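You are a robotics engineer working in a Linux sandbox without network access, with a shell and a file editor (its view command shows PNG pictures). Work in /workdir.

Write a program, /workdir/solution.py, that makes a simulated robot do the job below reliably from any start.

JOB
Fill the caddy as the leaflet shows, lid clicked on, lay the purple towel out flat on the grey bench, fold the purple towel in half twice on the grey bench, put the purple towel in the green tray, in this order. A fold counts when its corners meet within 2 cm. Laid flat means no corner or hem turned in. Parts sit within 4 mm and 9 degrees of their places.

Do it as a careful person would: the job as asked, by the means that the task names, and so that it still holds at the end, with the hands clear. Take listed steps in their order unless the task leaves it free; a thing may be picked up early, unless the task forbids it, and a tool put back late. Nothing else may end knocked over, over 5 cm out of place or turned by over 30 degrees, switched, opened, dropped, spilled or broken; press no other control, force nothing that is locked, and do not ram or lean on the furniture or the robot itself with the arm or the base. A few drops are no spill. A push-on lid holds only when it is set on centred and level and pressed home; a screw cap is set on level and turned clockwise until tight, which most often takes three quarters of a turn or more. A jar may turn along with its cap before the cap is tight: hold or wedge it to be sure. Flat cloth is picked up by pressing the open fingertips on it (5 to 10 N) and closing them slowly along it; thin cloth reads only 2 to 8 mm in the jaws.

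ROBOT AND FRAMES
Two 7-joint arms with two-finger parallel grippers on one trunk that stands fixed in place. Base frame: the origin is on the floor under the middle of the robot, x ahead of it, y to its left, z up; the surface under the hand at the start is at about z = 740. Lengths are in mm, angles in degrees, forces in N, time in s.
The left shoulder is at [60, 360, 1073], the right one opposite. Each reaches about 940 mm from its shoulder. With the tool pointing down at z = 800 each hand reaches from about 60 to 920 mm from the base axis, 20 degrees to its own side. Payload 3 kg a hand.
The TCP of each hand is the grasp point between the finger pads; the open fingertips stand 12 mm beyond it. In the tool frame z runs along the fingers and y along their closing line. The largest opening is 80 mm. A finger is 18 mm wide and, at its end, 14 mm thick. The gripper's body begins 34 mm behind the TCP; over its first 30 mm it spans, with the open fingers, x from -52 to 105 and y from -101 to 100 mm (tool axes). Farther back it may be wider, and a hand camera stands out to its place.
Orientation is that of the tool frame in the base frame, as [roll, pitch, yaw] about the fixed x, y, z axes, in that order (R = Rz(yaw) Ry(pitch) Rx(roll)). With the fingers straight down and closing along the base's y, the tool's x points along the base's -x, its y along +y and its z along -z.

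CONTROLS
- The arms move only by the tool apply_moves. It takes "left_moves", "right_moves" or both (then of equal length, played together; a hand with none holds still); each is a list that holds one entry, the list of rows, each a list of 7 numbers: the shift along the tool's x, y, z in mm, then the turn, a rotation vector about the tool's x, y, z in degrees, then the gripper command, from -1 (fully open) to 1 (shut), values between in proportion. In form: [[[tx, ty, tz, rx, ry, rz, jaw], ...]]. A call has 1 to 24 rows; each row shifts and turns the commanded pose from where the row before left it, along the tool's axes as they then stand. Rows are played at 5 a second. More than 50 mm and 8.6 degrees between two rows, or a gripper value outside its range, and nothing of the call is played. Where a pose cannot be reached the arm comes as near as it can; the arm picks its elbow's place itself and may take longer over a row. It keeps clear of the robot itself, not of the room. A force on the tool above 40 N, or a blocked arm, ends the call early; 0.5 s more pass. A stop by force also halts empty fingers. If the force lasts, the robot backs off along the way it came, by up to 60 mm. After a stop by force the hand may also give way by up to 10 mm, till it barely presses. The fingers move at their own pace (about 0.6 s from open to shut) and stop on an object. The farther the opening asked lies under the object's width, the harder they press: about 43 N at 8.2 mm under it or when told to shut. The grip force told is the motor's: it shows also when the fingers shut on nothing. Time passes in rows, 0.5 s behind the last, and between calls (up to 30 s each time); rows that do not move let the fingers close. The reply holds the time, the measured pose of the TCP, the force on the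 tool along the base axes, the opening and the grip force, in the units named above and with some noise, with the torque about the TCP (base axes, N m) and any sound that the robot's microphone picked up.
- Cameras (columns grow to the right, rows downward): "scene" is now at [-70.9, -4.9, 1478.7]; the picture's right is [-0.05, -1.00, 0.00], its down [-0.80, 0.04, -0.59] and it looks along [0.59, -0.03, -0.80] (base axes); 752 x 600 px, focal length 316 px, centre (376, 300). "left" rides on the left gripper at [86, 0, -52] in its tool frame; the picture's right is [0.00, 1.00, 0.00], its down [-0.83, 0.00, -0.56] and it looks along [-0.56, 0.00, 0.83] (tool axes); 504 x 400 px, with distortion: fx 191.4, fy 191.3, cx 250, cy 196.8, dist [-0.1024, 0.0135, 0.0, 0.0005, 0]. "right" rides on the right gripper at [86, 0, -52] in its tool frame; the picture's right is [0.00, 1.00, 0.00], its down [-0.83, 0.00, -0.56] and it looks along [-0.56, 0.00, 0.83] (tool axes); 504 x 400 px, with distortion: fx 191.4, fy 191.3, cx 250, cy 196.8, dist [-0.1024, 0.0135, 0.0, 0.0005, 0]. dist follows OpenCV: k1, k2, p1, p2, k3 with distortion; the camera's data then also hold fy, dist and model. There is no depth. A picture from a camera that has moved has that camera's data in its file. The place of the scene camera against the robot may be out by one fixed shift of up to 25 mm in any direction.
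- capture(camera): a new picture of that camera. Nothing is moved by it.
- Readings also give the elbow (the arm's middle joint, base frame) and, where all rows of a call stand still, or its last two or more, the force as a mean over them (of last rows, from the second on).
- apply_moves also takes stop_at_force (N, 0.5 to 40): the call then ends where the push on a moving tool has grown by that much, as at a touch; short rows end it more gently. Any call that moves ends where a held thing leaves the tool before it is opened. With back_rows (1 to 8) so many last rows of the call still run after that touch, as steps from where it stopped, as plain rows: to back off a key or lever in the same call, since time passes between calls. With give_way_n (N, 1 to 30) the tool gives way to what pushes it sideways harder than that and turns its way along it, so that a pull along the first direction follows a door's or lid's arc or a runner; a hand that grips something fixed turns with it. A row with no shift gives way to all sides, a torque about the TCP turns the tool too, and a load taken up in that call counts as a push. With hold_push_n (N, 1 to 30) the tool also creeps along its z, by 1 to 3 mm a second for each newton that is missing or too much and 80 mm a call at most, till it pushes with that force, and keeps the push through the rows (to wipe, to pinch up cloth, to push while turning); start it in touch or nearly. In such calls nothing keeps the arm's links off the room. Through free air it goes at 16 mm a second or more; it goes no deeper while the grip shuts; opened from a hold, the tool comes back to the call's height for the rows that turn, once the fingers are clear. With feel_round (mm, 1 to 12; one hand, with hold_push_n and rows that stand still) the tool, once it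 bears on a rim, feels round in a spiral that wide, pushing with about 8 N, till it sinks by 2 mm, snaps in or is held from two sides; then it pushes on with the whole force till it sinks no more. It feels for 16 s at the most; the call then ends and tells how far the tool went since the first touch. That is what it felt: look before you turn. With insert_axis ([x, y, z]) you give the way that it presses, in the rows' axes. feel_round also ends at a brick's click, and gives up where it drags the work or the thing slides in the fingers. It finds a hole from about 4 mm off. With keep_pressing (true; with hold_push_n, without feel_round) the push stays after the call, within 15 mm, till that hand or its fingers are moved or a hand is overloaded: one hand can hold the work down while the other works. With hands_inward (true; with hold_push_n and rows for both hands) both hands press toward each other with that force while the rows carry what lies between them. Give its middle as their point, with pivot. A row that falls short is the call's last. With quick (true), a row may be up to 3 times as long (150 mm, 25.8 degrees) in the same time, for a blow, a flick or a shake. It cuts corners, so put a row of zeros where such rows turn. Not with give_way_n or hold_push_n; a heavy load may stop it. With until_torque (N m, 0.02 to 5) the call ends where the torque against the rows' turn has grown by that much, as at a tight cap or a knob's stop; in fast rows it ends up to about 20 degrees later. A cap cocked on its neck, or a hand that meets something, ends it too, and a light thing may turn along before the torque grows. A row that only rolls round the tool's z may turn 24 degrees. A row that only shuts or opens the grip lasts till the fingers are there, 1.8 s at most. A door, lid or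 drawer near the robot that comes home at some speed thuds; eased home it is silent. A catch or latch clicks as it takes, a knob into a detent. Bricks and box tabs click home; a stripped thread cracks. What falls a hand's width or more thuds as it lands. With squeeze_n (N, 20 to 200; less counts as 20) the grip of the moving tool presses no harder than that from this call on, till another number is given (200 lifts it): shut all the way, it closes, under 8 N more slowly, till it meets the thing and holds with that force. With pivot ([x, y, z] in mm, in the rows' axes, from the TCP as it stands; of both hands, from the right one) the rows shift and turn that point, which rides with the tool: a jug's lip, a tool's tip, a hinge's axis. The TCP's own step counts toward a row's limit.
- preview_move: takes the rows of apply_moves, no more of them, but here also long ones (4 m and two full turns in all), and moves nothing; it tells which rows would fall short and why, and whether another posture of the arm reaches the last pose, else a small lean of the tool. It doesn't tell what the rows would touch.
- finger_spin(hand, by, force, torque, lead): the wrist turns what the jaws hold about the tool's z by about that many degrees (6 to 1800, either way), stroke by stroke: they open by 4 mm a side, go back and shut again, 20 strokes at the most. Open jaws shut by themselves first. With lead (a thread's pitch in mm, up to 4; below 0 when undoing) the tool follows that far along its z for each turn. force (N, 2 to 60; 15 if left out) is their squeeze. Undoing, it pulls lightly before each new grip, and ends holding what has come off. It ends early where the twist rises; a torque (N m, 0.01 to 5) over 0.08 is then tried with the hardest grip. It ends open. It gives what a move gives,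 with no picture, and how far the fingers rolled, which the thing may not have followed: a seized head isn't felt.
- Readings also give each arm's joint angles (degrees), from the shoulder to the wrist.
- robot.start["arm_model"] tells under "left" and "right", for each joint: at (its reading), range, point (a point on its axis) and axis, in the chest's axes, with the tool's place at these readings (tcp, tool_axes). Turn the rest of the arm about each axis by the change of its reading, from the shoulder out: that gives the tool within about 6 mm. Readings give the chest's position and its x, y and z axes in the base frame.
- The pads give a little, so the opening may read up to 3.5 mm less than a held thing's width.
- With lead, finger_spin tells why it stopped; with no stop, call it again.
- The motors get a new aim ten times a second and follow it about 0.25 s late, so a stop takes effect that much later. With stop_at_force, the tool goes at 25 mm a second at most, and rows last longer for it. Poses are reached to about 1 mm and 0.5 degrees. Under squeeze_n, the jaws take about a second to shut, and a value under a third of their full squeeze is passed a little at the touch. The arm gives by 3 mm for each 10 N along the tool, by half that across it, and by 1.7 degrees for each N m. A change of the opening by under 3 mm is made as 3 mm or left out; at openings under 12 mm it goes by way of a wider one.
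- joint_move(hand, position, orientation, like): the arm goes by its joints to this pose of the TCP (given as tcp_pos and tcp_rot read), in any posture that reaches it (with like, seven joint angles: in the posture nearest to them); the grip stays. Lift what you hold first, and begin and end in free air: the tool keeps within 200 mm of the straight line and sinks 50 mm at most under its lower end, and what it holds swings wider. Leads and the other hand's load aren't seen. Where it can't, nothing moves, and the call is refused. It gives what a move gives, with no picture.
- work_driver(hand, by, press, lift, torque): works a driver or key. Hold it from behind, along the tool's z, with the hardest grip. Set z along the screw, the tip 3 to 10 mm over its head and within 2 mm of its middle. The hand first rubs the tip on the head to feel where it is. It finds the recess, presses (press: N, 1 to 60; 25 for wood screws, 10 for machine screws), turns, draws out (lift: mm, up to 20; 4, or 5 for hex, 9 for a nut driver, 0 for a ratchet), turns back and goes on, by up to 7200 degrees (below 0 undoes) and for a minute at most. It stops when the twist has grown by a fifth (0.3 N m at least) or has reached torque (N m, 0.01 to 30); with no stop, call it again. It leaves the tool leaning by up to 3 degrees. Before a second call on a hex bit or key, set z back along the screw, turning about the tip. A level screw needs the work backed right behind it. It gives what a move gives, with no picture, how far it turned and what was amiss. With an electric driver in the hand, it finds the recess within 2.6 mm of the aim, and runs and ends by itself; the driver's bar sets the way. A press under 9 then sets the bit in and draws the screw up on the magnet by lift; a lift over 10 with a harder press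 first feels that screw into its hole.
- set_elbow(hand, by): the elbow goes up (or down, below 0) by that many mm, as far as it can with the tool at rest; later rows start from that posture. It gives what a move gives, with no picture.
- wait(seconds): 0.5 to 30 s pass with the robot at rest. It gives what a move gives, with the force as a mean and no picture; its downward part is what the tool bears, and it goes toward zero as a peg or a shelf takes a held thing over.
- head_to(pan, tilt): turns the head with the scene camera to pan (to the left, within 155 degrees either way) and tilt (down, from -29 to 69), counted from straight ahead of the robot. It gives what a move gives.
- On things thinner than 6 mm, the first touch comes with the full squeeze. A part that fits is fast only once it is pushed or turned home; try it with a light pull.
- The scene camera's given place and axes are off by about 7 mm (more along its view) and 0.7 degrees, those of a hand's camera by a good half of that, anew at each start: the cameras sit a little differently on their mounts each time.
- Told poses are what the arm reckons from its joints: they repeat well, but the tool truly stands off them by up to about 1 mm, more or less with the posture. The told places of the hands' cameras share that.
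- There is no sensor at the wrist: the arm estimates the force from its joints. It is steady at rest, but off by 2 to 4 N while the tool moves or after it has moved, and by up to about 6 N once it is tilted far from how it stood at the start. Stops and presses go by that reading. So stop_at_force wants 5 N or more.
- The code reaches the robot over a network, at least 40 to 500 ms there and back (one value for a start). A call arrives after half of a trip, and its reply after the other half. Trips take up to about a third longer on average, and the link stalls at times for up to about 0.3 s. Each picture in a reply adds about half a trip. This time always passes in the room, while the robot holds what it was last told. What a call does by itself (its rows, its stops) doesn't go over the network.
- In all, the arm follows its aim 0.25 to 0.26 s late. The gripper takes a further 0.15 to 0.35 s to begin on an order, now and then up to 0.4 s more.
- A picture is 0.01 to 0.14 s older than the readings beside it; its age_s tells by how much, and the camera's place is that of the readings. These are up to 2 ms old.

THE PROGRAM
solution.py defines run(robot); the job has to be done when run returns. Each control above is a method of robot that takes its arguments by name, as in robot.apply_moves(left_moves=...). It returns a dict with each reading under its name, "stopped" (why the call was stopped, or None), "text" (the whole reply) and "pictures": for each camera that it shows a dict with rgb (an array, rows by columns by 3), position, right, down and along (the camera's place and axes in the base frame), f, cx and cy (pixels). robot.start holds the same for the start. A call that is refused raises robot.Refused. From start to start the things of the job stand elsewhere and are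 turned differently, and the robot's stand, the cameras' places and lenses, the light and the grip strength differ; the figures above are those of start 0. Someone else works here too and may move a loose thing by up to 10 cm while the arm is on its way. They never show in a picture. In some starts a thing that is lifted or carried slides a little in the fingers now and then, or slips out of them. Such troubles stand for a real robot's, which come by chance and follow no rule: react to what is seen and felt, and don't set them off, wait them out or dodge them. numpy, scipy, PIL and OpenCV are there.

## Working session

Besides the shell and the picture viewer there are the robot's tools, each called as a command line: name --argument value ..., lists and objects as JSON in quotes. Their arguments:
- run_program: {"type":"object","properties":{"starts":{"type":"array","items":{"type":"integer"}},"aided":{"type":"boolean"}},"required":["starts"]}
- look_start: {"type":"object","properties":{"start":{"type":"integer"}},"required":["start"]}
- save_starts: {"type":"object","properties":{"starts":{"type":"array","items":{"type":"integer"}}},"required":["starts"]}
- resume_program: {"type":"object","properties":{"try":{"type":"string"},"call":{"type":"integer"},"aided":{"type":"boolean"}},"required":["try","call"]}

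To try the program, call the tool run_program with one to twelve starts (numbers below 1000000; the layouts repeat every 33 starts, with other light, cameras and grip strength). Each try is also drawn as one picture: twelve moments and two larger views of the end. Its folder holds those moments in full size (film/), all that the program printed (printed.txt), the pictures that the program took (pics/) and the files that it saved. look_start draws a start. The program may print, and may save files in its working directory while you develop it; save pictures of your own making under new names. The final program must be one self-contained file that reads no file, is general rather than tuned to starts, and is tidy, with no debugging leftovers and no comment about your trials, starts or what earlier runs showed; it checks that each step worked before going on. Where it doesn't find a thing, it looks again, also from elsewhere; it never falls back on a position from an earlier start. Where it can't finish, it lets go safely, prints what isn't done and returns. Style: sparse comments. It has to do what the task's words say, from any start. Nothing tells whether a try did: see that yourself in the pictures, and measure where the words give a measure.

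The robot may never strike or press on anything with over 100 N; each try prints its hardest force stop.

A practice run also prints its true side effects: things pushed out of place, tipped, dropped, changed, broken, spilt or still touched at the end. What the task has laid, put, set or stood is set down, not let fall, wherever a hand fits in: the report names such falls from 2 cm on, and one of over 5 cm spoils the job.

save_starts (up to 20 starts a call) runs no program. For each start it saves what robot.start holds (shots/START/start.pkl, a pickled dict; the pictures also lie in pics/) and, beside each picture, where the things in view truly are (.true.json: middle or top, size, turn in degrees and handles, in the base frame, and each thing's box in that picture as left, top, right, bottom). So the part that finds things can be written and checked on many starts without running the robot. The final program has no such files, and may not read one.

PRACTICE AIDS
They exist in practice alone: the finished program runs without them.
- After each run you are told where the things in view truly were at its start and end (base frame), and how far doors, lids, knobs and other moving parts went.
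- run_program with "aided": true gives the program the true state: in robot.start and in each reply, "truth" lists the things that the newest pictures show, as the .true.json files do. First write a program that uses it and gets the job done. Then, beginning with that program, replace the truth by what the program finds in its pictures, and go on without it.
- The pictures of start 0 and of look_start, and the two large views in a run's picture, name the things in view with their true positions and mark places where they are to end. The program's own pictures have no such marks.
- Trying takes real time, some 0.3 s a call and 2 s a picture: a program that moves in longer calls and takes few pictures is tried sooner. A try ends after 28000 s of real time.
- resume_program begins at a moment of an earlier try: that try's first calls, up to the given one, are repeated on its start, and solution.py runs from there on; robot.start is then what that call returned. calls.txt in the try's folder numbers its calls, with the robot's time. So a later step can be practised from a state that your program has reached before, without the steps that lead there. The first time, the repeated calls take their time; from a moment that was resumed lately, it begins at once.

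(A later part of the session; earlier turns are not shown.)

```bash
cd /workdir; cat src/10_core.py src/20_rig.py
```

```text
"""Fills the manicure caddy, then spreads, folds and puts away the purple towel. Lengths in mm, angles in degrees."""
import functools
import itertools

import cv2
import numpy as np
from scipy import ndimage
from scipy.spatial import ConvexHull
from scipy.spatial.transform import Rotation

BENCH = 740.0
UP = np.array([0.0, 0.0, 1.0])
TIP = 12.0


class Trouble(Exception):
    """A step cannot be finished."""


class Slip(Exception):
    """What was to be held is not in the fingers."""


def say(*words):
    print(*words, flush=True)


# ---------------------------------------------------------------- geometry

def vec(*parts):
    return np.concatenate(parts, axis=None).astype(float)


def norm(v):
    return float(np.linalg.norm(v))


def unit(v):
    v = np.asarray(v, float)
    return v / max(norm(v), 1e-9)


def across(v):
    return np.array([-v[1], v[0]])


def heading(v):
    return float(np.degrees(np.arctan2(v[1], v[0])))


def toward(angle):
    return np.array([np.cos(np.radians(angle)), np.sin(np.radians(angle))])


def wrap(angle, period=360.0):
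    return (angle + period / 2) % period - period / 2


def turn(rotvec):
    return cv2.Rodrigues(np.radians(np.asarray(rotvec, float)))[0]


def turn_of(R):
    sine = np.array([R[2, 1] - R[1, 2], R[0, 2] - R[2, 0], R[1, 0] - R[0, 1]]) / 2
    cosine = (np.trace(R) - 1) / 2
    if cosine < -0.9:
        return Rotation.from_matrix(R).as_rotvec(degrees=True)
    return np.degrees(np.arctan2(norm(sine), cosine)) * unit(sine)


def yawed(angle):
    return turn([0, 0, angle])


def down(yaw, pitch=0.0, roll=0.0):
    """Tool pointing down with its camera looking towards yaw; pitch lifts the camera's side."""
    return yawed(yaw) @ np.diag([-1.0, 1.0, -1.0]) @ turn([0, pitch, 0]) @ turn([roll, 0, 0])


class Pose:
    def __init__(self, p, R=None):
        self.p = np.array(p, float)
        self.R = np.eye(3) if R is None else np.array(R, float)

    def __mul__(self, other):
        return Pose(self.p + self.R @ other.p, self.R @ other.R)

    def __call__(self, points):
        return np.asarray(points, float) @ self.R.T + self.p

    def inv(self):
        return Pose(-self.R.T @ self.p, self.R.T)

    def shifted(self, by):
        return Pose(self.p + by, self.R)

    def at_height(self, z):
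        return Pose(vec(self.p[:2], z), self.R)

    def nudged(self, step):
        return Pose(self.p + step[:3], turn(step[3:]) @ self.R)

    def offset_to(self, other):
        return vec(other.p - self.p, turn_of(other.R @ self.R.T))

    def steps_to(self, other, n):
        whole = self.offset_to(other)
        return [self.nudged(whole * (i + 1) / n) for i in range(n)]

    def count_to(self, other, mm, degrees):
        whole = self.offset_to(other)
        return int(max(1, np.ceil(norm(whole[:3]) / mm), np.ceil(norm(whole[3:]) / degrees)))

    @property
    def tilt(self):
        return float(np.degrees(np.arccos(np.clip(self.R[2, 2], -1, 1))))


def ring(radius, z, count=32):
    angles = np.arange(count) * 2 * np.pi / count
    return np.c_[radius * np.cos(angles), radius * np.sin(angles), np.full(count, z)]


def lathe(*profile):
    return np.vstack([ring(radius, z) for z, radius in profile])


def cuboid(half_x, half_y, *levels):
    return np.array([[x, y, z] for z in levels for x, y in ((half_x, half_y), (-half_x, half_y), (-half_x, -half_y), (half_x, -half_y))], float)


def lattice(*spans, step=7.0):
    axes = [np.linspace(low, high, int(np.ceil(abs(high - low) / step)) + 1) for low, high in spans]
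    return np.stack(np.meshgrid(*axes), -1).reshape(-1, len(spans))


def hull_order(points):
    return cv2.convexHull(np.ascontiguousarray(points[:, :2], np.float32), returnPoints=False)[:, 0]


# ---------------------------------------------------------------- arms

class Chain:
    """Kinematics of one arm, for choosing postures and foreseeing where its elbow goes."""

    def __init__(self, model, chest):
        self.zero = np.array(model["at"], float)
        self.limits = np.array(model["range"], float)
        self.points = np.array(model["point"], float) + chest
        self.axes = np.array([unit(a) for a in model["axis"]])
        self.tool = Pose(np.array(model["tcp"]) + chest, Rotation.from_matrix(np.array(model["tool_axes"]).T).as_matrix())
        self.shoulder = self.points[0]
        self.side = np.sign(self.shoulder[1])

    def forward(self, q):
        R, t = np.eye(3), np.zeros(3)
        points, axes = np.empty((7, 3)), np.empty((7, 3))
        for i in range(7):
            points[i], axes[i] = R @ self.points[i] + t, R @ self.axes[i]
            step = turn(axes[i] * (q[i] - self.zero[i]))
            R, t = step @ R, step @ (t - points[i]) + points[i]
        return Pose(t, R) * self.tool, points, axes

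    def converge(self, q, goal, inward=None, rounds=2):
        """Smallest joint change to a pose; with inward, the elbow also stands that far in from the arm's plane."""
        q = np.array(q, float)
        side = vec(-self.side * across(unit(goal.p[:2] - self.shoulder[:2])), 0)
        for _ in range(rounds):
            tool, points, axes = self.forward(q)
            error = tool.offset_to(goal)
            jacobian = np.vstack([np.radians(np.cross(axes, tool.p - points).T), axes.T])
            if inward is not None:
                row = np.radians(np.cross(axes, points[3] - points) @ side) * (np.arange(7) < 3)
                jacobian = np.vstack([jacobian, row])
                error = vec(error, inward - (points[3] - self.shoulder) @ side)
            if norm(error) < 0.05:
                break
            step = jacobian.T @ np.linalg.solve(jacobian @ jacobian.T + 1e-3 * np.eye(len(error)), error)
            q += step * min(1.0, 25 / np.abs(step).max())
        return q, norm(error)

    def posture(self, goal, inward):
        reach = goal.p[:2] - self.shoulder[:2]
        bearing = heading(reach)
        facing = heading(np.cross(goal.R[:, 1], UP))
        lean = np.clip((norm(reach) - 450) / 5, -30, 50)
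        swing = np.degrees(np.arcsin(min(inward / 330, 1)))
        sense = np.sign(self.axes[0, 2])
        roll = (-self.side * -1 * (facing - bearing) + 209) % 360 - 209
        first = np.degrees(np.arctan2(swing, lean)) if swing else 0.0
        seeds = [[sense * bearing, lean, 0, 130, 0, 45, roll]]
        if swing:
            fold = wrap(first, 180)
            seeds.insert(0, [sense * bearing + fold, np.hypot(lean, swing) * (1 if abs(first) <= 90 else -1), -fold, 130, 0, 45, roll])
        found = []
        for seed in seeds:
            q, error = self.converge(seed, goal, inward, 14)
            q[6] = (q[6] + 225) % 360 - 225
            if error < 0.5 and self.slack(q) > 0:
                found.append(q)
        return max(found, key=self.slack) if found else None

    def roomy(self, pose, reach=340):
        """The pose, moved out from the shoulder as far as the elbow's range needs."""
        away = pose.p[:2] - self.shoulder[:2]
        return pose.shifted(vec(unit(away) * max(0, reach - norm(away)), 0))

    def slack(self, q):
        return float(np.minimum(q - self.limits[:, 0], self.limits[:, 1] - q).min())

    def follow(self, q, poses):
        """The postures passed through on straight moves to these poses; None where that fails."""
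        here, passed = self.forward(q)[0], [np.array(q, float)]
        for pose in poses:
            for step in here.steps_to(pose, here.count_to(pose, 40, 15)):
                q, error = self.converge(q, step, rounds=3)
                if error > 3:
                    return None
                passed.append(q)
            here = pose
        return passed

    def outermost(self, q):
        """The least y that the arm's links take up."""
        _, points, axes = self.forward(q)
        elbow = points[3, 1] - 75 * abs(axes[3, 1]) - 60
        wrist = points[4, 1] - 70 * abs(axes[5, 1]) - 55
        return min(elbow, wrist, points[6, 1] - 60)


class Hand:
    def __init__(self, rig, name):
        self.rig, self.name = rig, name
        self.chain = rig.chains[name]
        self.aim = self.pose
        self.opening = 80.0 if self.gap > 78 else self.gap if self.grip < 5 else 0.0
        self.mount, self.casts = np.zeros(6), []
        self.load = np.empty((0, 3))

    def reading(self, key):
        return np.array(self.rig.state[f"{self.name}_{key}"], float)

    @property
    def pose(self):
        return Pose(self.reading("tcp_pos"), Rotation.from_euler("xyz", self.reading("tcp_rot"), degrees=True).as_matrix())

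    @property
    def yaw(self):
        return heading(np.cross(self.aim.R[:, 1], UP))

    @property
    def gap(self):
        return float(self.reading("finger_gap"))

    @property
    def grip(self):
        return float(self.reading("grasp_force"))

    @property
    def force(self):
        return self.reading("wrist_force")

    @property
    def joints(self):
        return self.reading("joint angles")

    def move(self, *stations, **options):
        return self.rig.move({self: stations}, **options)

    def lead(self, poses, mm):
        """Moves through those of the poses that differ from the one before."""
        poses = [after for before, after in zip([self.aim, *poses], poses) if norm(before.offset_to(after)) > 0.05]
        return self.move(*poses, mm=mm) if poses else {"stopped": None}

    def jaws(self, *openings, **options):
        return self.rig.move({self: [(self.aim, opening) for opening in openings]}, **options)

    def settle(self, goal, within=0.6):
        """Works off what friction in the joints leaves of a move."""
        for _ in range(4):
            error = self.pose.offset_to(goal)
            if norm(error[:2]) < within and abs(error[2]) < 2 * within and norm(error[3:]) < within:
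                break
            self.move(self.aim.nudged(0.6 * error))

    def look(self):
        return View(self.rig.call("capture", camera=self.name)["pictures"][self.name], self, self.pose, self.gap)

    def swing(self, goal, like):
        """Goes by the joints, in short legs: on a long one the arm may make a detour that does not heed the room."""
        postures = np.linspace(self.joints, like, int(np.abs(like - self.joints).max() // 75) + 2)[1:]
        for pose, q in zip([self.chain.forward(q)[0] for q in postures[:-1]] + [goal], postures):
            rotation = Rotation.from_matrix(pose.R).as_euler("xyz", degrees=True)
            try:
                reply = self.rig.call("joint_move", hand=self.name, position=pose.p.tolist(), orientation=rotation.tolist(), like=q.tolist())
            except self.rig.robot.Refused:
                return None
            self.aim = self.pose if reply["stopped"] else pose
            if reply["stopped"]:
                break
        return reply


class Rig:
    def __init__(self, robot):
        self.robot, self.state = robot, robot.start
        chest = np.array(self.state["chest position"], float)
        self.chains = {name: Chain(self.state["arm_model"][name], chest) for name in ("left", "right")}
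        self.left, self.right = Hand(self, "left"), Hand(self, "right")

    def call(self, control, **arguments):
        reply = getattr(self.robot, control)(**arguments)
        if "left_tcp_pos" in reply:
            self.state = reply
        return reply

    def move(self, ways, mm=45.0, degrees=8.0, **options):
        """Leads hands through stations in step; a station is a pose, or a pose and an opening."""
        plans = {hand: [(hand.aim, hand.opening)] for hand in ways}
        for stations in zip(*ways.values()):
            goals = [s if isinstance(s, tuple) else (s, plans[hand][-1][1]) for hand, s in zip(ways, stations)]
            count = max(plans[hand][-1][0].count_to(goal[0], mm, degrees) for hand, goal in zip(ways, goals))
            for plan, (pose, opening) in zip(plans.values(), goals):
                plan += zip(plan[-1][0].steps_to(pose, count), np.linspace(plan[-1][1], opening, count + 1)[1:])
        heard = ""
        for first in range(0, len(plan) - 1, 24):
            rows = {}
            for hand, plan in plans.items():
                part = plan[first:first + 25]
                steps = [(before.inv() * after, opening) for (before, _), (after, opening) in zip(part, part[1:])]
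                rows[f"{hand.name}_moves"] = [[vec(s.p, turn_of(s.R), np.clip(1 - opening / 40, -1, 1)).round(4).tolist() for s, opening in steps]]
                hand.aim, hand.opening = part[-1]
            reply = self.call("apply_moves", **rows, **options)
            heard += reply["text"]
            if "out of reach" in reply["text"]:
                reply = dict(reply, stopped="out of reach")
            for hand in ways:
                if reply["stopped"]:
                    hand.aim = hand.pose
                elif "hold_push_n" in options:
                    hand.aim = Pose(hand.pose([0, 0, 0.3 * options["hold_push_n"]]), hand.aim.R)
            if reply["stopped"]:
                break
        return dict(reply, text=heard)
```

```bash
cd /workdir; cat src/30_view.py src/40_room.py
```

```text
# ---------------------------------------------------------------- pictures

# Hue and saturation, or a range of saturations.
COLOURS = {"wood": (36, 0.47), "cream": (22, 0.14), "white": (45, 0.05), "leaf": (122, 0.19), "mint": (142, 0.28), "amber": (38, 0.66),
           "pink": (338, 0.18), "maroon": (5, 0.28), "red": (347, 0.60), "blue": (216, 0.28, 0.65)}
PALE = ("cream", "white")


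class Piece:
    """A convex piece of a thing, or a flat mark on it."""

    def __init__(self, points, colour=None):
        self.points, self.colour = points, colour
        self.solid = np.ptp(points[:, 2]) > 0.5
        if self.solid:
            self.faces = np.unique(ConvexHull(points).equations.round(3), axis=0)

    def hides(self, pose, eye, points):
        back = pose.inv()
        eye = back(eye)
        rays = back(points) - eye
        lengths = np.linalg.norm(rays, axis=1)
        slope = rays / lengths[:, None] @ self.faces[:, :3].T
        cuts = -(self.faces[:, :3] @ eye + self.faces[:, 3]) / np.where(slope == 0, 1e-9, slope)
        enter, leave = np.where(slope < 0, cuts, 0).max(1), np.where(slope >= 0, cuts, np.inf).min(1)
        return (enter < leave) & (enter < lengths - 4)


FINGER = [Piece(cuboid(9, 7, -9, 11) + [0, 7, 0]), Piece(np.vstack([cuboid(9, 7, -6) + [0, 10, 0], cuboid(11, 10, -26, -36) + [0, 17, 0]]))]
PALM = Piece(cuboid(21, 130, -35, -70))


class View:
    """One picture of a hand camera. The hand's mount correction is applied to its told place."""

    def __init__(self, picture, hand, tool, gap):
        self.hand, self.tool = hand, tool
        self.told = Pose(picture["position"], Rotation.from_matrix(np.array([picture[k] for k in ("right", "down", "along")]).T).as_matrix())
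        self.matrix = np.array([[picture["f"], 0, picture["cx"]], [0, picture.get("fy", picture["f"]), picture["cy"]], [0, 0, 1]], float)
        self.dist = np.array(picture.get("dist", np.zeros(5)), float)
        self.gripper = [(PALM, tool)] + [(piece, tool * Pose([0, side * gap / 2, 0], yawed(90 - 90 * side))) for side in (1, -1) for piece in FINGER]
        rgb = cv2.GaussianBlur(picture["rgb"].astype(np.float32), (0, 0), 0.6)
        hand.casts.append(self.colour_cast(rgb))
        self.rgb = rgb / np.exp(np.median(hand.casts, axis=0)).astype(np.float32)
        self.hue, self.sat, self.val = cv2.split(cv2.cvtColor(cv2.GaussianBlur(self.rgb, (0, 0), 0.7) / 255, cv2.COLOR_RGB2HSV))
        self.maps = {}

    @staticmethod
    def colour_cast(rgb):
        """Takes the commonest near-neutral tint for grey."""
        samples = rgb[:260:4, ::4].reshape(-1, 3) + 1
        tints = np.log(samples) - np.log(samples).mean(1, keepdims=True)
        grey = np.zeros(3)
        for spread in (0.25, 0.12, 0.07):
            weights = np.exp(-((tints - grey) ** 2).sum(1) / spread ** 2) * (samples.mean(1) > 25) + 1e-9
            grey = weights @ tints / weights.sum()
        return grey

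    def likeness(self, colour):
        if colour not in self.maps:
            hue, *depths = COLOURS[colour]
            angle, sat = np.radians(self.hue - hue), np.clip(self.sat, depths[0], depths[-1])
            depth, tint = self.sat * np.cos(angle) - sat, self.sat * np.sin(angle)
            self.maps[colour] = 1 / (1 + ((depth / (0.05 + 0.27 * sat)) ** 2 + (tint / (0.045 + 0.12 * sat)) ** 2) ** 2)
        return self.maps[colour]

    def camera(self, mount=None):
        mount = self.hand.mount if mount is None else mount
        return self.told * Pose(mount[:3], turn(mount[3:]))

    def rays(self, points, mount=None):
        local = self.camera(mount).inv()(points)
        return np.clip(local[..., :2] / np.maximum(local[..., 2:], 1), -2.5, 2.5)

    def pixels(self, points, mount=None):
        x, y = np.moveaxis(self.rays(points, mount), -1, 0)
        k1, k2, p1, p2, k3 = self.dist
        r = x * x + y * y
        gain = 1 + r * (k1 + r * (k2 + r * k3))
        x, y = x * gain + 2 * p1 * x * y + p2 * (r + 2 * x * x), y * gain + p1 * (r + 2 * y * y) + 2 * p2 * x * y
        return np.stack([x, y], -1) * self.matrix.diagonal()[:2] + self.matrix[:2, 2]

    def on_level(self, pixels, z):
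        flat = cv2.undistortPointsIter(np.asarray(pixels, float).reshape(-1, 1, 2), self.matrix, self.dist, None, None, (3, 30, 1e-4))[:, 0]
        camera = self.camera()
        rays = np.c_[flat, np.ones(len(flat))] @ camera.R.T
        return (camera.p + rays * ((z - camera.p[2]) / np.minimum(rays[:, 2:], -0.05)))[:, :2]

    @staticmethod
    def sample(image, pixels):
        return cv2.remap(np.asarray(image, np.float32), np.asarray(pixels, np.float32), None, cv2.INTER_LINEAR, borderMode=cv2.BORDER_REPLICATE)

    def shows(self, points, screens=()):
        """Which points are in the picture, and not behind the gripper or the screens."""
        pixels, eye = self.pixels(points), self.camera().p
        seen = np.all((pixels > 3) & (pixels < np.array(self.val.shape[::-1]) - 4), axis=-1)
        for piece, pose in [*self.gripper, *screens]:
            seen &= ~piece.hides(pose, eye, points)
        return seen

    def coloured(self, hue, spread, sat=0.25, val=0.08):
        return (np.abs(wrap(self.hue - hue)) < spread) & (self.sat > sat) & (self.val > val)

    def contour(self, piece, pose, screens):
        """Visible points on a piece's outline, with the outward directions in the picture."""
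        corners = pose(piece.points)
        corners = corners[hull_order(self.rays(corners))]
        corners = np.vstack([corners, corners[:1]])
        run = vec(0, np.cumsum(np.linalg.norm(np.diff(self.pixels(corners), axis=0), axis=1) + 1e-6))
        count = int(np.clip(run[-1] / 3, 12, 110))
        stations = (np.arange(count) + 0.5) * run[-1] / count
        points, ahead = (np.stack([np.interp(at, run, axis) for axis in corners.T], 1) for at in (stations, stations + 0.2))
        tangent = self.pixels(ahead) - self.pixels(points)
        normals = tangent[:, ::-1] * [1, -1] / (np.linalg.norm(tangent, axis=1, keepdims=True) + 1e-9)
        margin = 1.2 * normals @ self.camera().R[:, :2].T
        screens = [screen for screen in screens if screen[0] is not piece]
        seen = self.shows(np.vstack([points + margin, points - margin]), screens).reshape(2, -1).all(0)
        return points[seen], normals[seen], count

    def edges(self, piece, points, normals, reach):
        """Along each normal: how far off the likeliest edge of the piece lies, in pixels, and how well it fits."""
        span = np.ceil(np.clip(reach * self.matrix[0, 0] / norm(points.mean(0) - self.camera().p), 1.5, 14))
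        steps = np.arange(-span - 2, span + 2.1, 0.5)
        lines = self.pixels(points)[:, None] + normals[:, None] * steps[:, None]
        sideways = normals[:, None, ::-1] * [1, -1]
        profile = np.log(sum(self.sample(self.rgb, lines + k * sideways) for k in (-1, 0, 1)) / 3 + 12)
        change = profile[:, :-8] - profile[:, 8:]
        merit = np.minimum(np.linalg.norm(change, axis=2) / 0.22, 1)
        if piece.colour:
            inside = self.sample(self.likeness(piece.colour), lines)
            merit *= inside[:, :-8] * (change.sum(2) > 0 if piece.colour in PALE else 1 - 0.6 * inside[:, 8:])
        profile = np.exp(profile)
        slope = np.linalg.norm(profile[:, 2:] - profile[:, :-2], axis=2)
        before, here, after = slope[:, 2:-4], slope[:, 3:-3], slope[:, 4:-2]
        peaks = (here >= before) & (here >= after)
        ranks = peaks * merit * np.sqrt(here) * np.exp(-(steps[4:-4] / span) ** 2)
        best = np.arange(len(points)), ranks.argmax(1)
        shift = 0.25 * (before - after)[best] / np.minimum((before + after - 2 * here)[best], -1e-6)
        return steps[4:-4][best[1]] + np.clip(shift, -0.5, 0.5), merit[best] * peaks[best]


def blobs(mask, least):
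    labels, count = ndimage.label(mask)
    sizes = np.bincount(labels.ravel(), minlength=count + 1)
    return [labels == i for i in np.argsort(-sizes) if i and sizes[i] >= least]


def outline(mask):
    contours = cv2.findContours(mask.astype(np.uint8), cv2.RETR_EXTERNAL, cv2.CHAIN_APPROX_NONE)[0]
    return max(contours, key=len)[:, 0].astype(float)


def area(polygon):
    return float(cv2.contourArea(np.asarray(polygon, np.float32)))


def fit(pieces, pose, views, spread, screens=(), anchor=None, reaches=(6, 3, 1.5, 1), calibrate=False):
    """Draws a thing's outlines onto the edges in the views. Returns its pose and the share of the outline that was found.

    spread is how far it may move along and about the anchor's axes; calibrate corrects the camera's mount too."""
    anchor = anchor or Pose(pose.p)
    hand, local = views[0].hand, anchor.inv() * pose
    spread = vec(spread, [4, 4, 4, 0.4, 0.4, 0.4] if calibrate else [])
    x, score = vec(np.zeros(6), hand.mount if calibrate else []), 0.0

    def placed(x):
        return anchor * Pose(x[:3], turn(x[3:6])) * local

    for reach in reaches:
        pose, seen, merits, whole = placed(x), [], [], 0
        hiding = [*screens, *((piece, pose) for piece in pieces if piece.solid)]
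        for view in views:
            found = []
            for piece in pieces:
                points, normals, count = view.contour(piece, pose, hiding)
                whole += count
                if len(points):
                    offsets, merit = view.edges(piece, points, normals, reach)
                    found.append(np.c_[pose.inv()(points), normals, view.pixels(points) + normals * offsets[:, None]])
                    merits.append(merit)
            if found:
                seen.append((view, np.vstack(found)))
        if not seen:
            return pose, 0.0

        def misses(x):
            return np.hstack([((view.pixels(placed(x)(found[:, :3]), x[6:] if calibrate else None) - found[:, 5:]) * found[:, 3:5]).sum(1)
                              for view, found in seen])

        merit, miss = np.hstack(merits), misses(x)
        slopes = np.stack([(misses(x + 0.01 * e) - miss) / 0.01 for e in np.eye(len(x))], 1)
        step = np.zeros(len(x))
        for tolerance in (reach + 0.5, 0.5 * reach + 0.4, 0.3 * reach + 0.4, 0.2 * reach + 0.4):
            weighted = slopes.T * (merit / (1 + ((miss + slopes @ step) / tolerance) ** 2))
            step = -np.linalg.solve(weighted @ slopes + np.diag(spread ** -2), weighted @ miss + x / spread ** 2)
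        x = x + step
        score = float((merit * (np.abs(miss + slopes @ step) < 1.5)).sum() / max(len(merit), 0.3 * whole))
        if calibrate:
            hand.mount = x[6:]
    return placed(x), score


# ---------------------------------------------------------------- keeping clear

GRIPPER_BODY = np.vstack([lattice((-24, 24), (-102, 102), (-34, -34)), lattice((-31, 31), (-102, 102), (-62, -62)),
                          lattice((-54, -26), (-20, 20), (-44, -44)), lattice((70, 110), (-20, 20), (-43, -43)),
                          lattice((30, 112), (-20, 20), (-68, -68)), lattice((-54, -54), (-20, 20), (-90, -50)), ring(52, -100), ring(60, -150), ring(55, -240)])
TAME, CRAMPED = 40.0, 200.0


@functools.lru_cache(64)
def gripper_points(opening):
    finger = np.vstack([lattice((-w, w), (0, thick), (z, z), step=5) for z, w, thick in ((TIP, 9, 14), (-8, 11, 17), (-28, 13, 26))])
    finger[:, 1] += opening / 2
    return np.vstack([finger, finger * [1, -1, 1], GRIPPER_BODY])


def body_of(hand):
    return np.vstack([gripper_points(hand.opening), hand.load])


class Prism:
    """The space under some points."""

    def __init__(self, points):
        self.hull = points[hull_order(points), :2]
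        self.top = float(points[:, 2].max())
        self.centre = self.hull.mean(0)
        self.radius = float(np.linalg.norm(self.hull - self.centre, axis=1).max())
        sides = [unit(across(a - b)) for a, b in zip(self.hull, np.roll(self.hull, -1, 0))]
        self.normals = np.array(sides + [toward(angle) for angle in range(0, 360, 45)])
        self.offsets = (self.hull @ self.normals.T).max(0)

    def aside(self, points):
        return (self.normals @ points[:, :2].T - self.offsets[:, None]).max(0)

    def near(self, points, within):
        return points[(np.abs(points[:, 0] - self.centre[0]) < self.radius + within) & (np.abs(points[:, 1] - self.centre[1]) < self.radius + within)]

    def distance(self, points, most=30.0):
        points = self.near(points[points[:, 2] < self.top + most], most)
        return float(np.maximum(self.aside(points), points[:, 2] - self.top).min(initial=most))


class Room:
    """What is known to stand about, and ways for the hands that keep clear of it."""

    def __init__(self, rig):
        self.rig = rig
        right = rig.right
        self.wall = min(-540.0, right.pose(gripper_points(80))[:, 1].min() - 15, right.chain.outermost(right.joints) - 15)
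        self.floors, self.seen = {}, {}
        self.things = {"robot": [Prism(ring(70, 1150) + vec(chain.shoulder[:2], 0)) for chain in rig.chains.values()]}

    def note(self, thing, pose):
        thing.pose = pose
        solids = [piece for piece in thing.pieces if piece.solid]
        self.seen[thing.name] = [(piece, pose) for piece in solids]
        self.things[thing.name] = [Prism(pose(piece.points)) for piece in solids]

    def forget(self, name):
        self.things.pop(name, None)
        self.seen.pop(name, None)

    def screens(self, *but):
        return [screen for name, screens in self.seen.items() if name not in but for screen in screens]

    def level(self, places):
        """The height of what a thing at these places would lie on."""
        return np.max([np.full(len(places), BENCH)] + [(floor.aside(places) < 0) * floor.top for floor in self.floors.values()], axis=0)

    def obstacles(self, but=()):
        return [prism for name, prisms in self.things.items() if name not in but for prism in prisms]

    def clearance(self, points, but=(), wall=True):
        if points[:, 2].min() < BENCH + 1 or any(floor.distance(points, 2) < 1 for floor in self.floors.values()):
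            return -1.0
        return min([points[:, 1].min() - self.wall - 4 if wall else 30] + [prism.distance(points) for prism in self.obstacles(but)])

    def headroom(self, poses, hand, margin, but=()):
        """The lowest height at which the tool can pass over these poses; infinite if it would meet the wall."""
        body = body_of(hand)
        way = poses[:1] + [step for a, b in zip(poses, poses[1:]) for step in a.steps_to(b, a.count_to(b, 12, 6))]
        points = np.vstack([pose.at_height(0)(body) for pose in way])
        if points[:, 1].min() < min(self.wall + 5, poses[0](body)[:, 1].min() - 1 if poses[1:] else np.inf):
            return np.inf
        height = BENCH + margin - points[:, 2].min()
        for prism in self.obstacles(but) + list(self.floors.values()):
            near = prism.near(points, 10)
            height = max(height, prism.top + margin - near[prism.aside(near) < 10, 2].min(initial=np.inf))
        return height

    def touches_wall(self, hand, postures):
        return min(map(hand.chain.outermost, postures)) < min(self.wall, hand.chain.outermost(hand.joints) - 2)

    def twist(self, hand, postures):
        """How contorted and cramped the arm gets in these postures; infinite if it cannot take them or would touch the wall."""
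        chain = hand.chain
        if postures is None:
            return np.inf
        slack, space = min(map(chain.slack, postures)), min(map(chain.outermost, postures)) - self.wall
        if slack < min(0, chain.slack(hand.joints) - 0.3) or space < 0 and self.touches_wall(hand, postures):
            return np.inf
        return max(max(abs(q[2]), abs(q[4]) - 55) for q in postures) + CRAMPED * (slack < 1.5 or space < 12)

    def posture_for(self, hand, poses):
        """The least contorted posture from which these poses can be passed, and its twist."""
        best = None, np.inf
        for inward in (0, 60, 120, 220):
            q = hand.chain.posture(poses[0], inward)
            if q is not None and best[1] > abs(q[2]):
                best = min(best, (q, self.twist(hand, hand.chain.follow(q, poses[1:]))), key=lambda one: one[1])
            if best[1] < TAME:
                break
        return best

    def way_out(self, hand, pose, margin, but):
        """From a pose to where the hand can rise freely; close to the shoulder, rising pushes the elbow back and out."""
        step, ways = hand.chain.roomy(pose).p - pose.p, []
        for angle in (0, -40, 40) if norm(step) > 5 else ():
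            free = pose.shifted(yawed(angle) @ step)
            height = max(self.headroom([pose, free], hand, margin, but), pose.p[2])
            if height < np.inf:
                ways.append([pose, pose.at_height(height), free.at_height(height)])
        return min(ways, key=lambda way: way[-1].p[2], default=[pose])

    def ends(self, hand, goal, margin, but):
        """The choices of how to leave the hand's place and the goal."""
        out, back = (self.way_out(hand, pose, margin, but) for pose in (hand.aim, goal))
        return [([hand.aim], [goal])] + [(out, back)] * (len(out + back) > 2)

    def straight_way(self, hand, ends, then, limit, margin, but):
        for out, back in ends:
            start, end = out[-1], back[-1]
            for bends in ([], [Pose(start.p, end.R)], [Pose(end.p, start.R)]):
                height = self.headroom([start, *bends, end], hand, margin, but)
                if height < np.inf:
                    way = out + [pose.at_height(max(height, pose.p[2])) for pose in (start, *bends, end)] + back[::-1]
                    if self.twist(hand, hand.chain.follow(hand.joints, way + then)) < limit:
                        return way
        return None

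    def passes(self, bodies, margin, but):
        """Whether a swing stays clear of things, and does not dip towards the cloth on the bench."""
        lows = [body[:, 2].min() for body in bodies]
        return min(lows) > min(BENCH + 60, lows[0] - 6, lows[-1] - 6) and all(self.clearance(body, but, False) > 0.7 * margin for body in bodies)

    def swinging_way(self, hand, ends, lifts, then, limit, margin, but):
        """A way by the joints: the poses that lead out to free air, those that lead on to the goal, and the posture for these."""
        chain = hand.chain
        for both in reversed(ends):
            height = max(self.headroom([both[0][-1]] * 2, hand, margin, but), self.headroom(both[1][-1:], hand, margin, but))
            if height < np.inf:
                out, back = (way + [way[-1].at_height(max(height + lift, way[-1].p[2]))] for way, lift in zip(both, lifts))
                rise, (q, twist) = chain.follow(hand.joints, out), self.posture_for(hand, back[::-1] + then)
                if rise is not None and twist < limit and not self.touches_wall(hand, rise):
                    sweep = np.linspace(rise[-1], q, 30)
                    if self.passes([chain.forward(p)[0](body_of(hand)) for p in sweep], margin, but) and self.twist(hand, sweep) < np.inf:
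                        return out, back[::-1], q
        return None

    def travel(self, hand, goal, then=(), margin=25.0, but=(), mm=45.0, insist=True):
        """Goes up, over and down to a pose, in a posture from which the poses in then can be reached."""
        ends = self.ends(hand, goal, margin, but)
        for limit in (TAME, CRAMPED, 2 * CRAMPED):
            way = self.straight_way(hand, ends, list(then), TAME if limit < 2 * CRAMPED else limit, margin, but)
            if way:
                return hand.lead(way, mm)
            for lifts in ((0, 0), (45, 45), (100, 100), (160, 160), (160, 45), (45, 160)):
                way = self.swinging_way(hand, ends, lifts, list(then), limit, margin, but)
                if way:
                    out, back, q = way
                    if hand.lead(out, mm)["stopped"]:
                        return None
                    reply = hand.swing(back[0], q)
                    if reply:
                        return reply if reply["stopped"] else hand.lead(back, mm)
                    ends = self.ends(hand, goal, margin, but)
        if insist and self.posture_for(hand, [goal, *then])[0] is not None and self.withdraw(hand):
            return self.travel(hand, goal, then, margin, but, mm, False)
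        raise Trouble(f"the {hand.name} hand cannot reach {goal.p.round()}")

    def withdraw(self, hand):
        """Rises and takes an easy posture high over the bench."""
        chain = hand.chain
        rest = Pose(chain.shoulder + [420, -90 * chain.side, -20], down(0))
        q = chain.posture(rest, 0)
        for height, reach, inward in ((230, 0, 0), (230, 420, 0), (300, 420, 0), (300, 420, 100), (300, 420, 100)):
            way = self.way_out(hand, hand.aim, 12, ())
            way.append(way[-1].at_height(max(BENCH + height, way[-1].p[2])))
            way.append(chain.roomy(way[-1], reach).shifted([0, -inward * chain.side, 0]))
            if not self.touches_wall(hand, chain.follow(hand.joints, way) or [hand.joints]):
                hand.lead(way, 45)
                hand.aim = hand.pose
                if self.twist(hand, np.linspace(hand.joints, q, 30)) < np.inf and hand.swing(rest, q):
                    return True
        return False

    def park(self, hand):
        self.travel(hand, Pose([430, 45 + hand.chain.side * 385, 1040], down(0)))

    def look_from(self, hand, poses):
        """Takes a picture from the first of these poses that can be reached, or from higher up."""
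        for pose in poses:
            height = self.headroom([pose], hand, 15)
            if height < np.inf:
                try:
                    self.travel(hand, pose.at_height(max(height, pose.p[2])), margin=15)
                except Trouble:
                    continue
                return hand.look()
        raise Trouble(f"the {hand.name} hand cannot get to a place to look from")


def eye_at(point, R):
    """The tool's pose that brings its camera to this point."""
    return Pose(point - R @ [86, 0, -52], R)
```

```bash
cd /workdir; cat src/45_search.py src/50_parts.py src/80_job.py
```

```text
# ---------------------------------------------------------------- finding things

class Thing:
    """Its frame stands in the middle of its foot."""

    def __init__(self, name, pieces):
        self.name, self.pieces, self.pose = name, pieces, None
        self.points = np.vstack([piece.points for piece in pieces])
        self.height = float(self.points[:, 2].max())
        self.middle = vec(0, 0, self.height / 2)

    def stencils(self, rest, cell):
        """For each coloured piece: its colour, its height, and a stencil that answers to it as seen from above."""
        half = int(np.abs(rest(self.points)[:, :2]).max() / cell) + 6
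        covered = np.zeros((2 * half + 1, 2 * half + 1), np.uint8)
        for piece in sorted(self.pieces, key=lambda piece: (-rest(piece.points)[:, 2].max(), piece.solid)):
            points = rest(piece.points)
            whole = cv2.fillConvexPoly(covered * 0, ((points[hull_order(points), :2] / cell + half) * 16).astype(np.int32), 1, cv2.LINE_8, 4)
            inside, around = whole & ~covered, cv2.dilate(whole, np.ones((9, 9))) - cv2.dilate(whole, np.ones((3, 3)))
            covered |= whole
            if piece.colour and inside.sum() > 0.3 * whole.sum():
                yield piece.colour, round(points[:, 2].mean() / 3) * 3, (inside / inside.sum() - 0.8 * around / around.sum()).astype(np.float32)

    def search(self, views, room, turns, spread, cell=2.5):
        """The likeliest pose of the thing lying or standing in one of these ways, and how well it fits."""
        grid = np.stack(np.meshgrid(np.arange(250, 740, cell), np.arange(-650, 200, cell)), -1)
        floor = room.level(grid.reshape(-1, 2)).reshape(grid.shape[:2])
        maps, rests = {}, [Pose(-vec((R @ self.middle)[:2], (self.points @ R.T)[:, 2].min()), R) for R in turns]

        def evidence(colour, height):
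            total, count = 0, 0
            for view in views:
                pixels = view.pixels(np.dstack([grid, floor + height]))
                within = np.all((pixels > 0) & (pixels < [view.val.shape[1], 0.82 * view.val.shape[0]]), axis=-1)
                light = np.clip(view.val / np.percentile(view.val, 80) - 0.5, 0, 1) if colour in PALE else 1
                total, count = total + within * view.sample(view.likeness(colour) * light, pixels), count + within
            return (total / np.maximum(count, 1)).astype(np.float32)

        best, which = np.full(floor.shape, -1.0), np.zeros(floor.shape, int)
        for i, rest in enumerate(rests):
            answer = 0
            for colour, height, stencil in self.stencils(rest, cell):
                if (colour, height) not in maps:
                    maps[colour, height] = evidence(colour, height)
                answer = answer + cv2.filter2D(maps[colour, height], -1, stencil)
            best, which = np.maximum(best, answer), np.where(answer > best, i, which)
        for _, pose in room.screens(self.name, "caddy", "jar" if self.name == "lid" else ""):
            best[np.linalg.norm(grid - pose.p[:2], axis=-1) < 12] = -1
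        found = []
        for _ in range(3):
            at = np.unravel_index(best.argmax(), best.shape)
            pose = rests[which[at]].shifted(vec(grid[at], floor[at]))
            found.append(fit(self.pieces, pose, views, spread, room.screens(self.name), Pose(pose(self.middle))))
            best[np.linalg.norm(grid - grid[at], axis=-1) < 18] = -1
        return max(found, key=lambda one: one[1])


# ---------------------------------------------------------------- the caddy and its parts

CADDY_HEIGHT = 28.0
ANY_WAY = tuple(range(0, 360, 15))
STANDING, LOOSE, IN_SOCKET = (6, 6, 0.3, 0.2, 0.2, 6), (6, 6, 5, 6, 6, 6), (1.5, 1.5, 0.3, 3, 3, 2)


class Part(Thing):
    """Once a part is in place its frame lies like the caddy's, but for one of its turns.

    grip is the height that the fingertips go down to; a grasp is a yaw, a shift along the part and a width."""

    def __init__(self, name, pieces, pocket, depth, grip, grasps, turns=ANY_WAY, period=None, socket=None):
        super().__init__(name, pieces)
        self.depth, self.grip, self.grasps, self.turns, self.period, self.socket = depth, grip, grasps, turns, period, socket
        self.seat = vec(pocket, CADDY_HEIGHT - depth)
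        self.pin = socket is not None

    def upright(self):
        return [yawed(angle) for angle in range(0, self.period or 1, 10)]

    def toppled(self):
        droop = 5.5 if self.name == "brush" else 0
        step = 4 if self.height > 100 else 12
        return [yawed(angle) @ turn([0, 90 - droop, 0]) for angle in range(0, 360, step)]


def all_round(width):
    return [(yaw, 0, width) for yaw in ANY_WAY]


def make_caddy():
    def pocket(x, y, *half):
        return Piece((cuboid(*half, CADDY_HEIGHT) if half[1:] else ring(half[0], CADDY_HEIGHT)) + [x, y, 0])

    return Thing("caddy", [Piece(cuboid(50, 105, 0, CADDY_HEIGHT), "wood"), pocket(-20, 72, 22), pocket(-20, 12, 13.5, 13.5), pocket(-20, -60, 13, 36),
                           pocket(28, 78, 3, 10.5), pocket(28, 30, 4), pocket(28, -16, 5.5), pocket(28, -72, 13)])


def make_parts():
    """In the leaflet's order."""
    jar = [Piece(lathe((1, 19.5), (3, 20), (27, 20)), "white"), Piece(lathe((27, 18.6), (34.5, 18.6)), "white"), Piece(ring(16.2, 35), "cream")]
    lid = [Piece(lathe((0, 21), (11, 21), (12.3, 20.3)), "leaf"), Piece(ring(16, 12.5), "white")]
    bottle = [Piece(cuboid(12.5, 12.5, 1, 35.5), "amber"), Piece(lathe((40, 8), (66, 7.5)), "white")]
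    stick = [Piece(lathe((0, 1.2), (8, 2.5), (105, 2.5), (110, 1)), "wood")]
    file = [Piece(np.vstack([cuboid(2, 9, 0, 106), cuboid(1.5, 5.5, 110.5)]), "red")]
    brush = [Piece(lathe((1, 10.8), (42, 11)), "maroon"), Piece(lathe((42, 11), (63, 17), (73, 15.4)), "pink")]
    pen = [Piece(lathe((0, 2.8), (35, 4), (85, 3.9)), "blue"), Piece(lathe((85, 3.3), (100, 1.3))), Piece(lathe((100, 0.7), (111, 0.7)))]
    block_grasps = [(yaw, shift, 24) for yaw in (90, 270) for shift in (0, -18, 18)] + [(0, 0, 70), (180, 0, 70)]
    return [
        Part("jar", jar, (-20, 72), 12, 15, all_round(40)),
        Part("lid", lid, (-20, 72), -17, 2, all_round(42)),
        Part("block", [Piece(cuboid(11.8, 34.8, 0.3, 24), "mint")], (-20, -60), 12, 15.5, block_grasps, (0, 180), 180),
        Part("bottle", bottle, (-20, 12), 12, 46, all_round(15), (0,), 90),
        Part("stick", stick, (28, 30), 24, 72, all_round(5), socket=0),
        Part("file", file, (28, 78), 24, 72, [(0, 0, 18), (180, 0, 18)], (0, 180), 180, socket=38),
        Part("brush", brush, (28, -72), 12, 54, all_round(33)),
        Part("pen", pen, (28, -16), 24, 70, all_round(8), socket=-39),
    ]


class Grasp:
    def __init__(self, part, yaw, shift, width, pitch, higher):
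        sag = TIP * abs(np.cos(np.radians(pitch))) + 9 * abs(np.sin(np.radians(pitch)))
        self.tool = Pose([0, shift, part.grip + higher + sag], down(yaw, pitch))
        self.width, self.opening = width, min(80.0, width + 11)
        self.cost = 0.15 * abs(pitch) + 0.1 * abs(shift) + 0.2 * abs(higher) + 18 * (width > 60)
        self.shut = 0.76 * width if part.name == "block" else 0.0

    def holds(self, hand):
        if self.shut:
            return hand.grip > 2.5
        return max(2.0, self.width - 5) < hand.gap < self.width + 2


# ---------------------------------------------------------------- the job

def stand_clear(rig, room):
    """Sets down what a hand may still hold, and takes both hands away."""
    for hand in (rig.left, rig.right):
        try:
            if hand.opening == 0 and hand.gap > 1.3:
                hand.move(hand.aim.at_height(BENCH + 25), mm=5, stop_at_force=6)
                hand.move(*[(hand.aim, min(80, hand.gap + 20))] * 3, hand.aim.shifted(60 * UP))
            room.park(hand)
        except (Trouble, rig.robot.Refused):
            hand.move(hand.aim.at_height(max(hand.aim.p[2], BENCH + 200)))


def run(robot):
    rig = Rig(robot)
    room = Room(rig)
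    undone = []
    for name, stage in (("filling the caddy", Filling), ("folding the towel and putting it away", Folding)):
        stand_clear(rig, room)
        try:
            stage(rig, room).run()
        except (Trouble, robot.Refused) as trouble:
            undone.append(f"{name}: {trouble}")
    stand_clear(rig, room)
    say("Not done: " + "; ".join(undone) if undone else "Done.")
```

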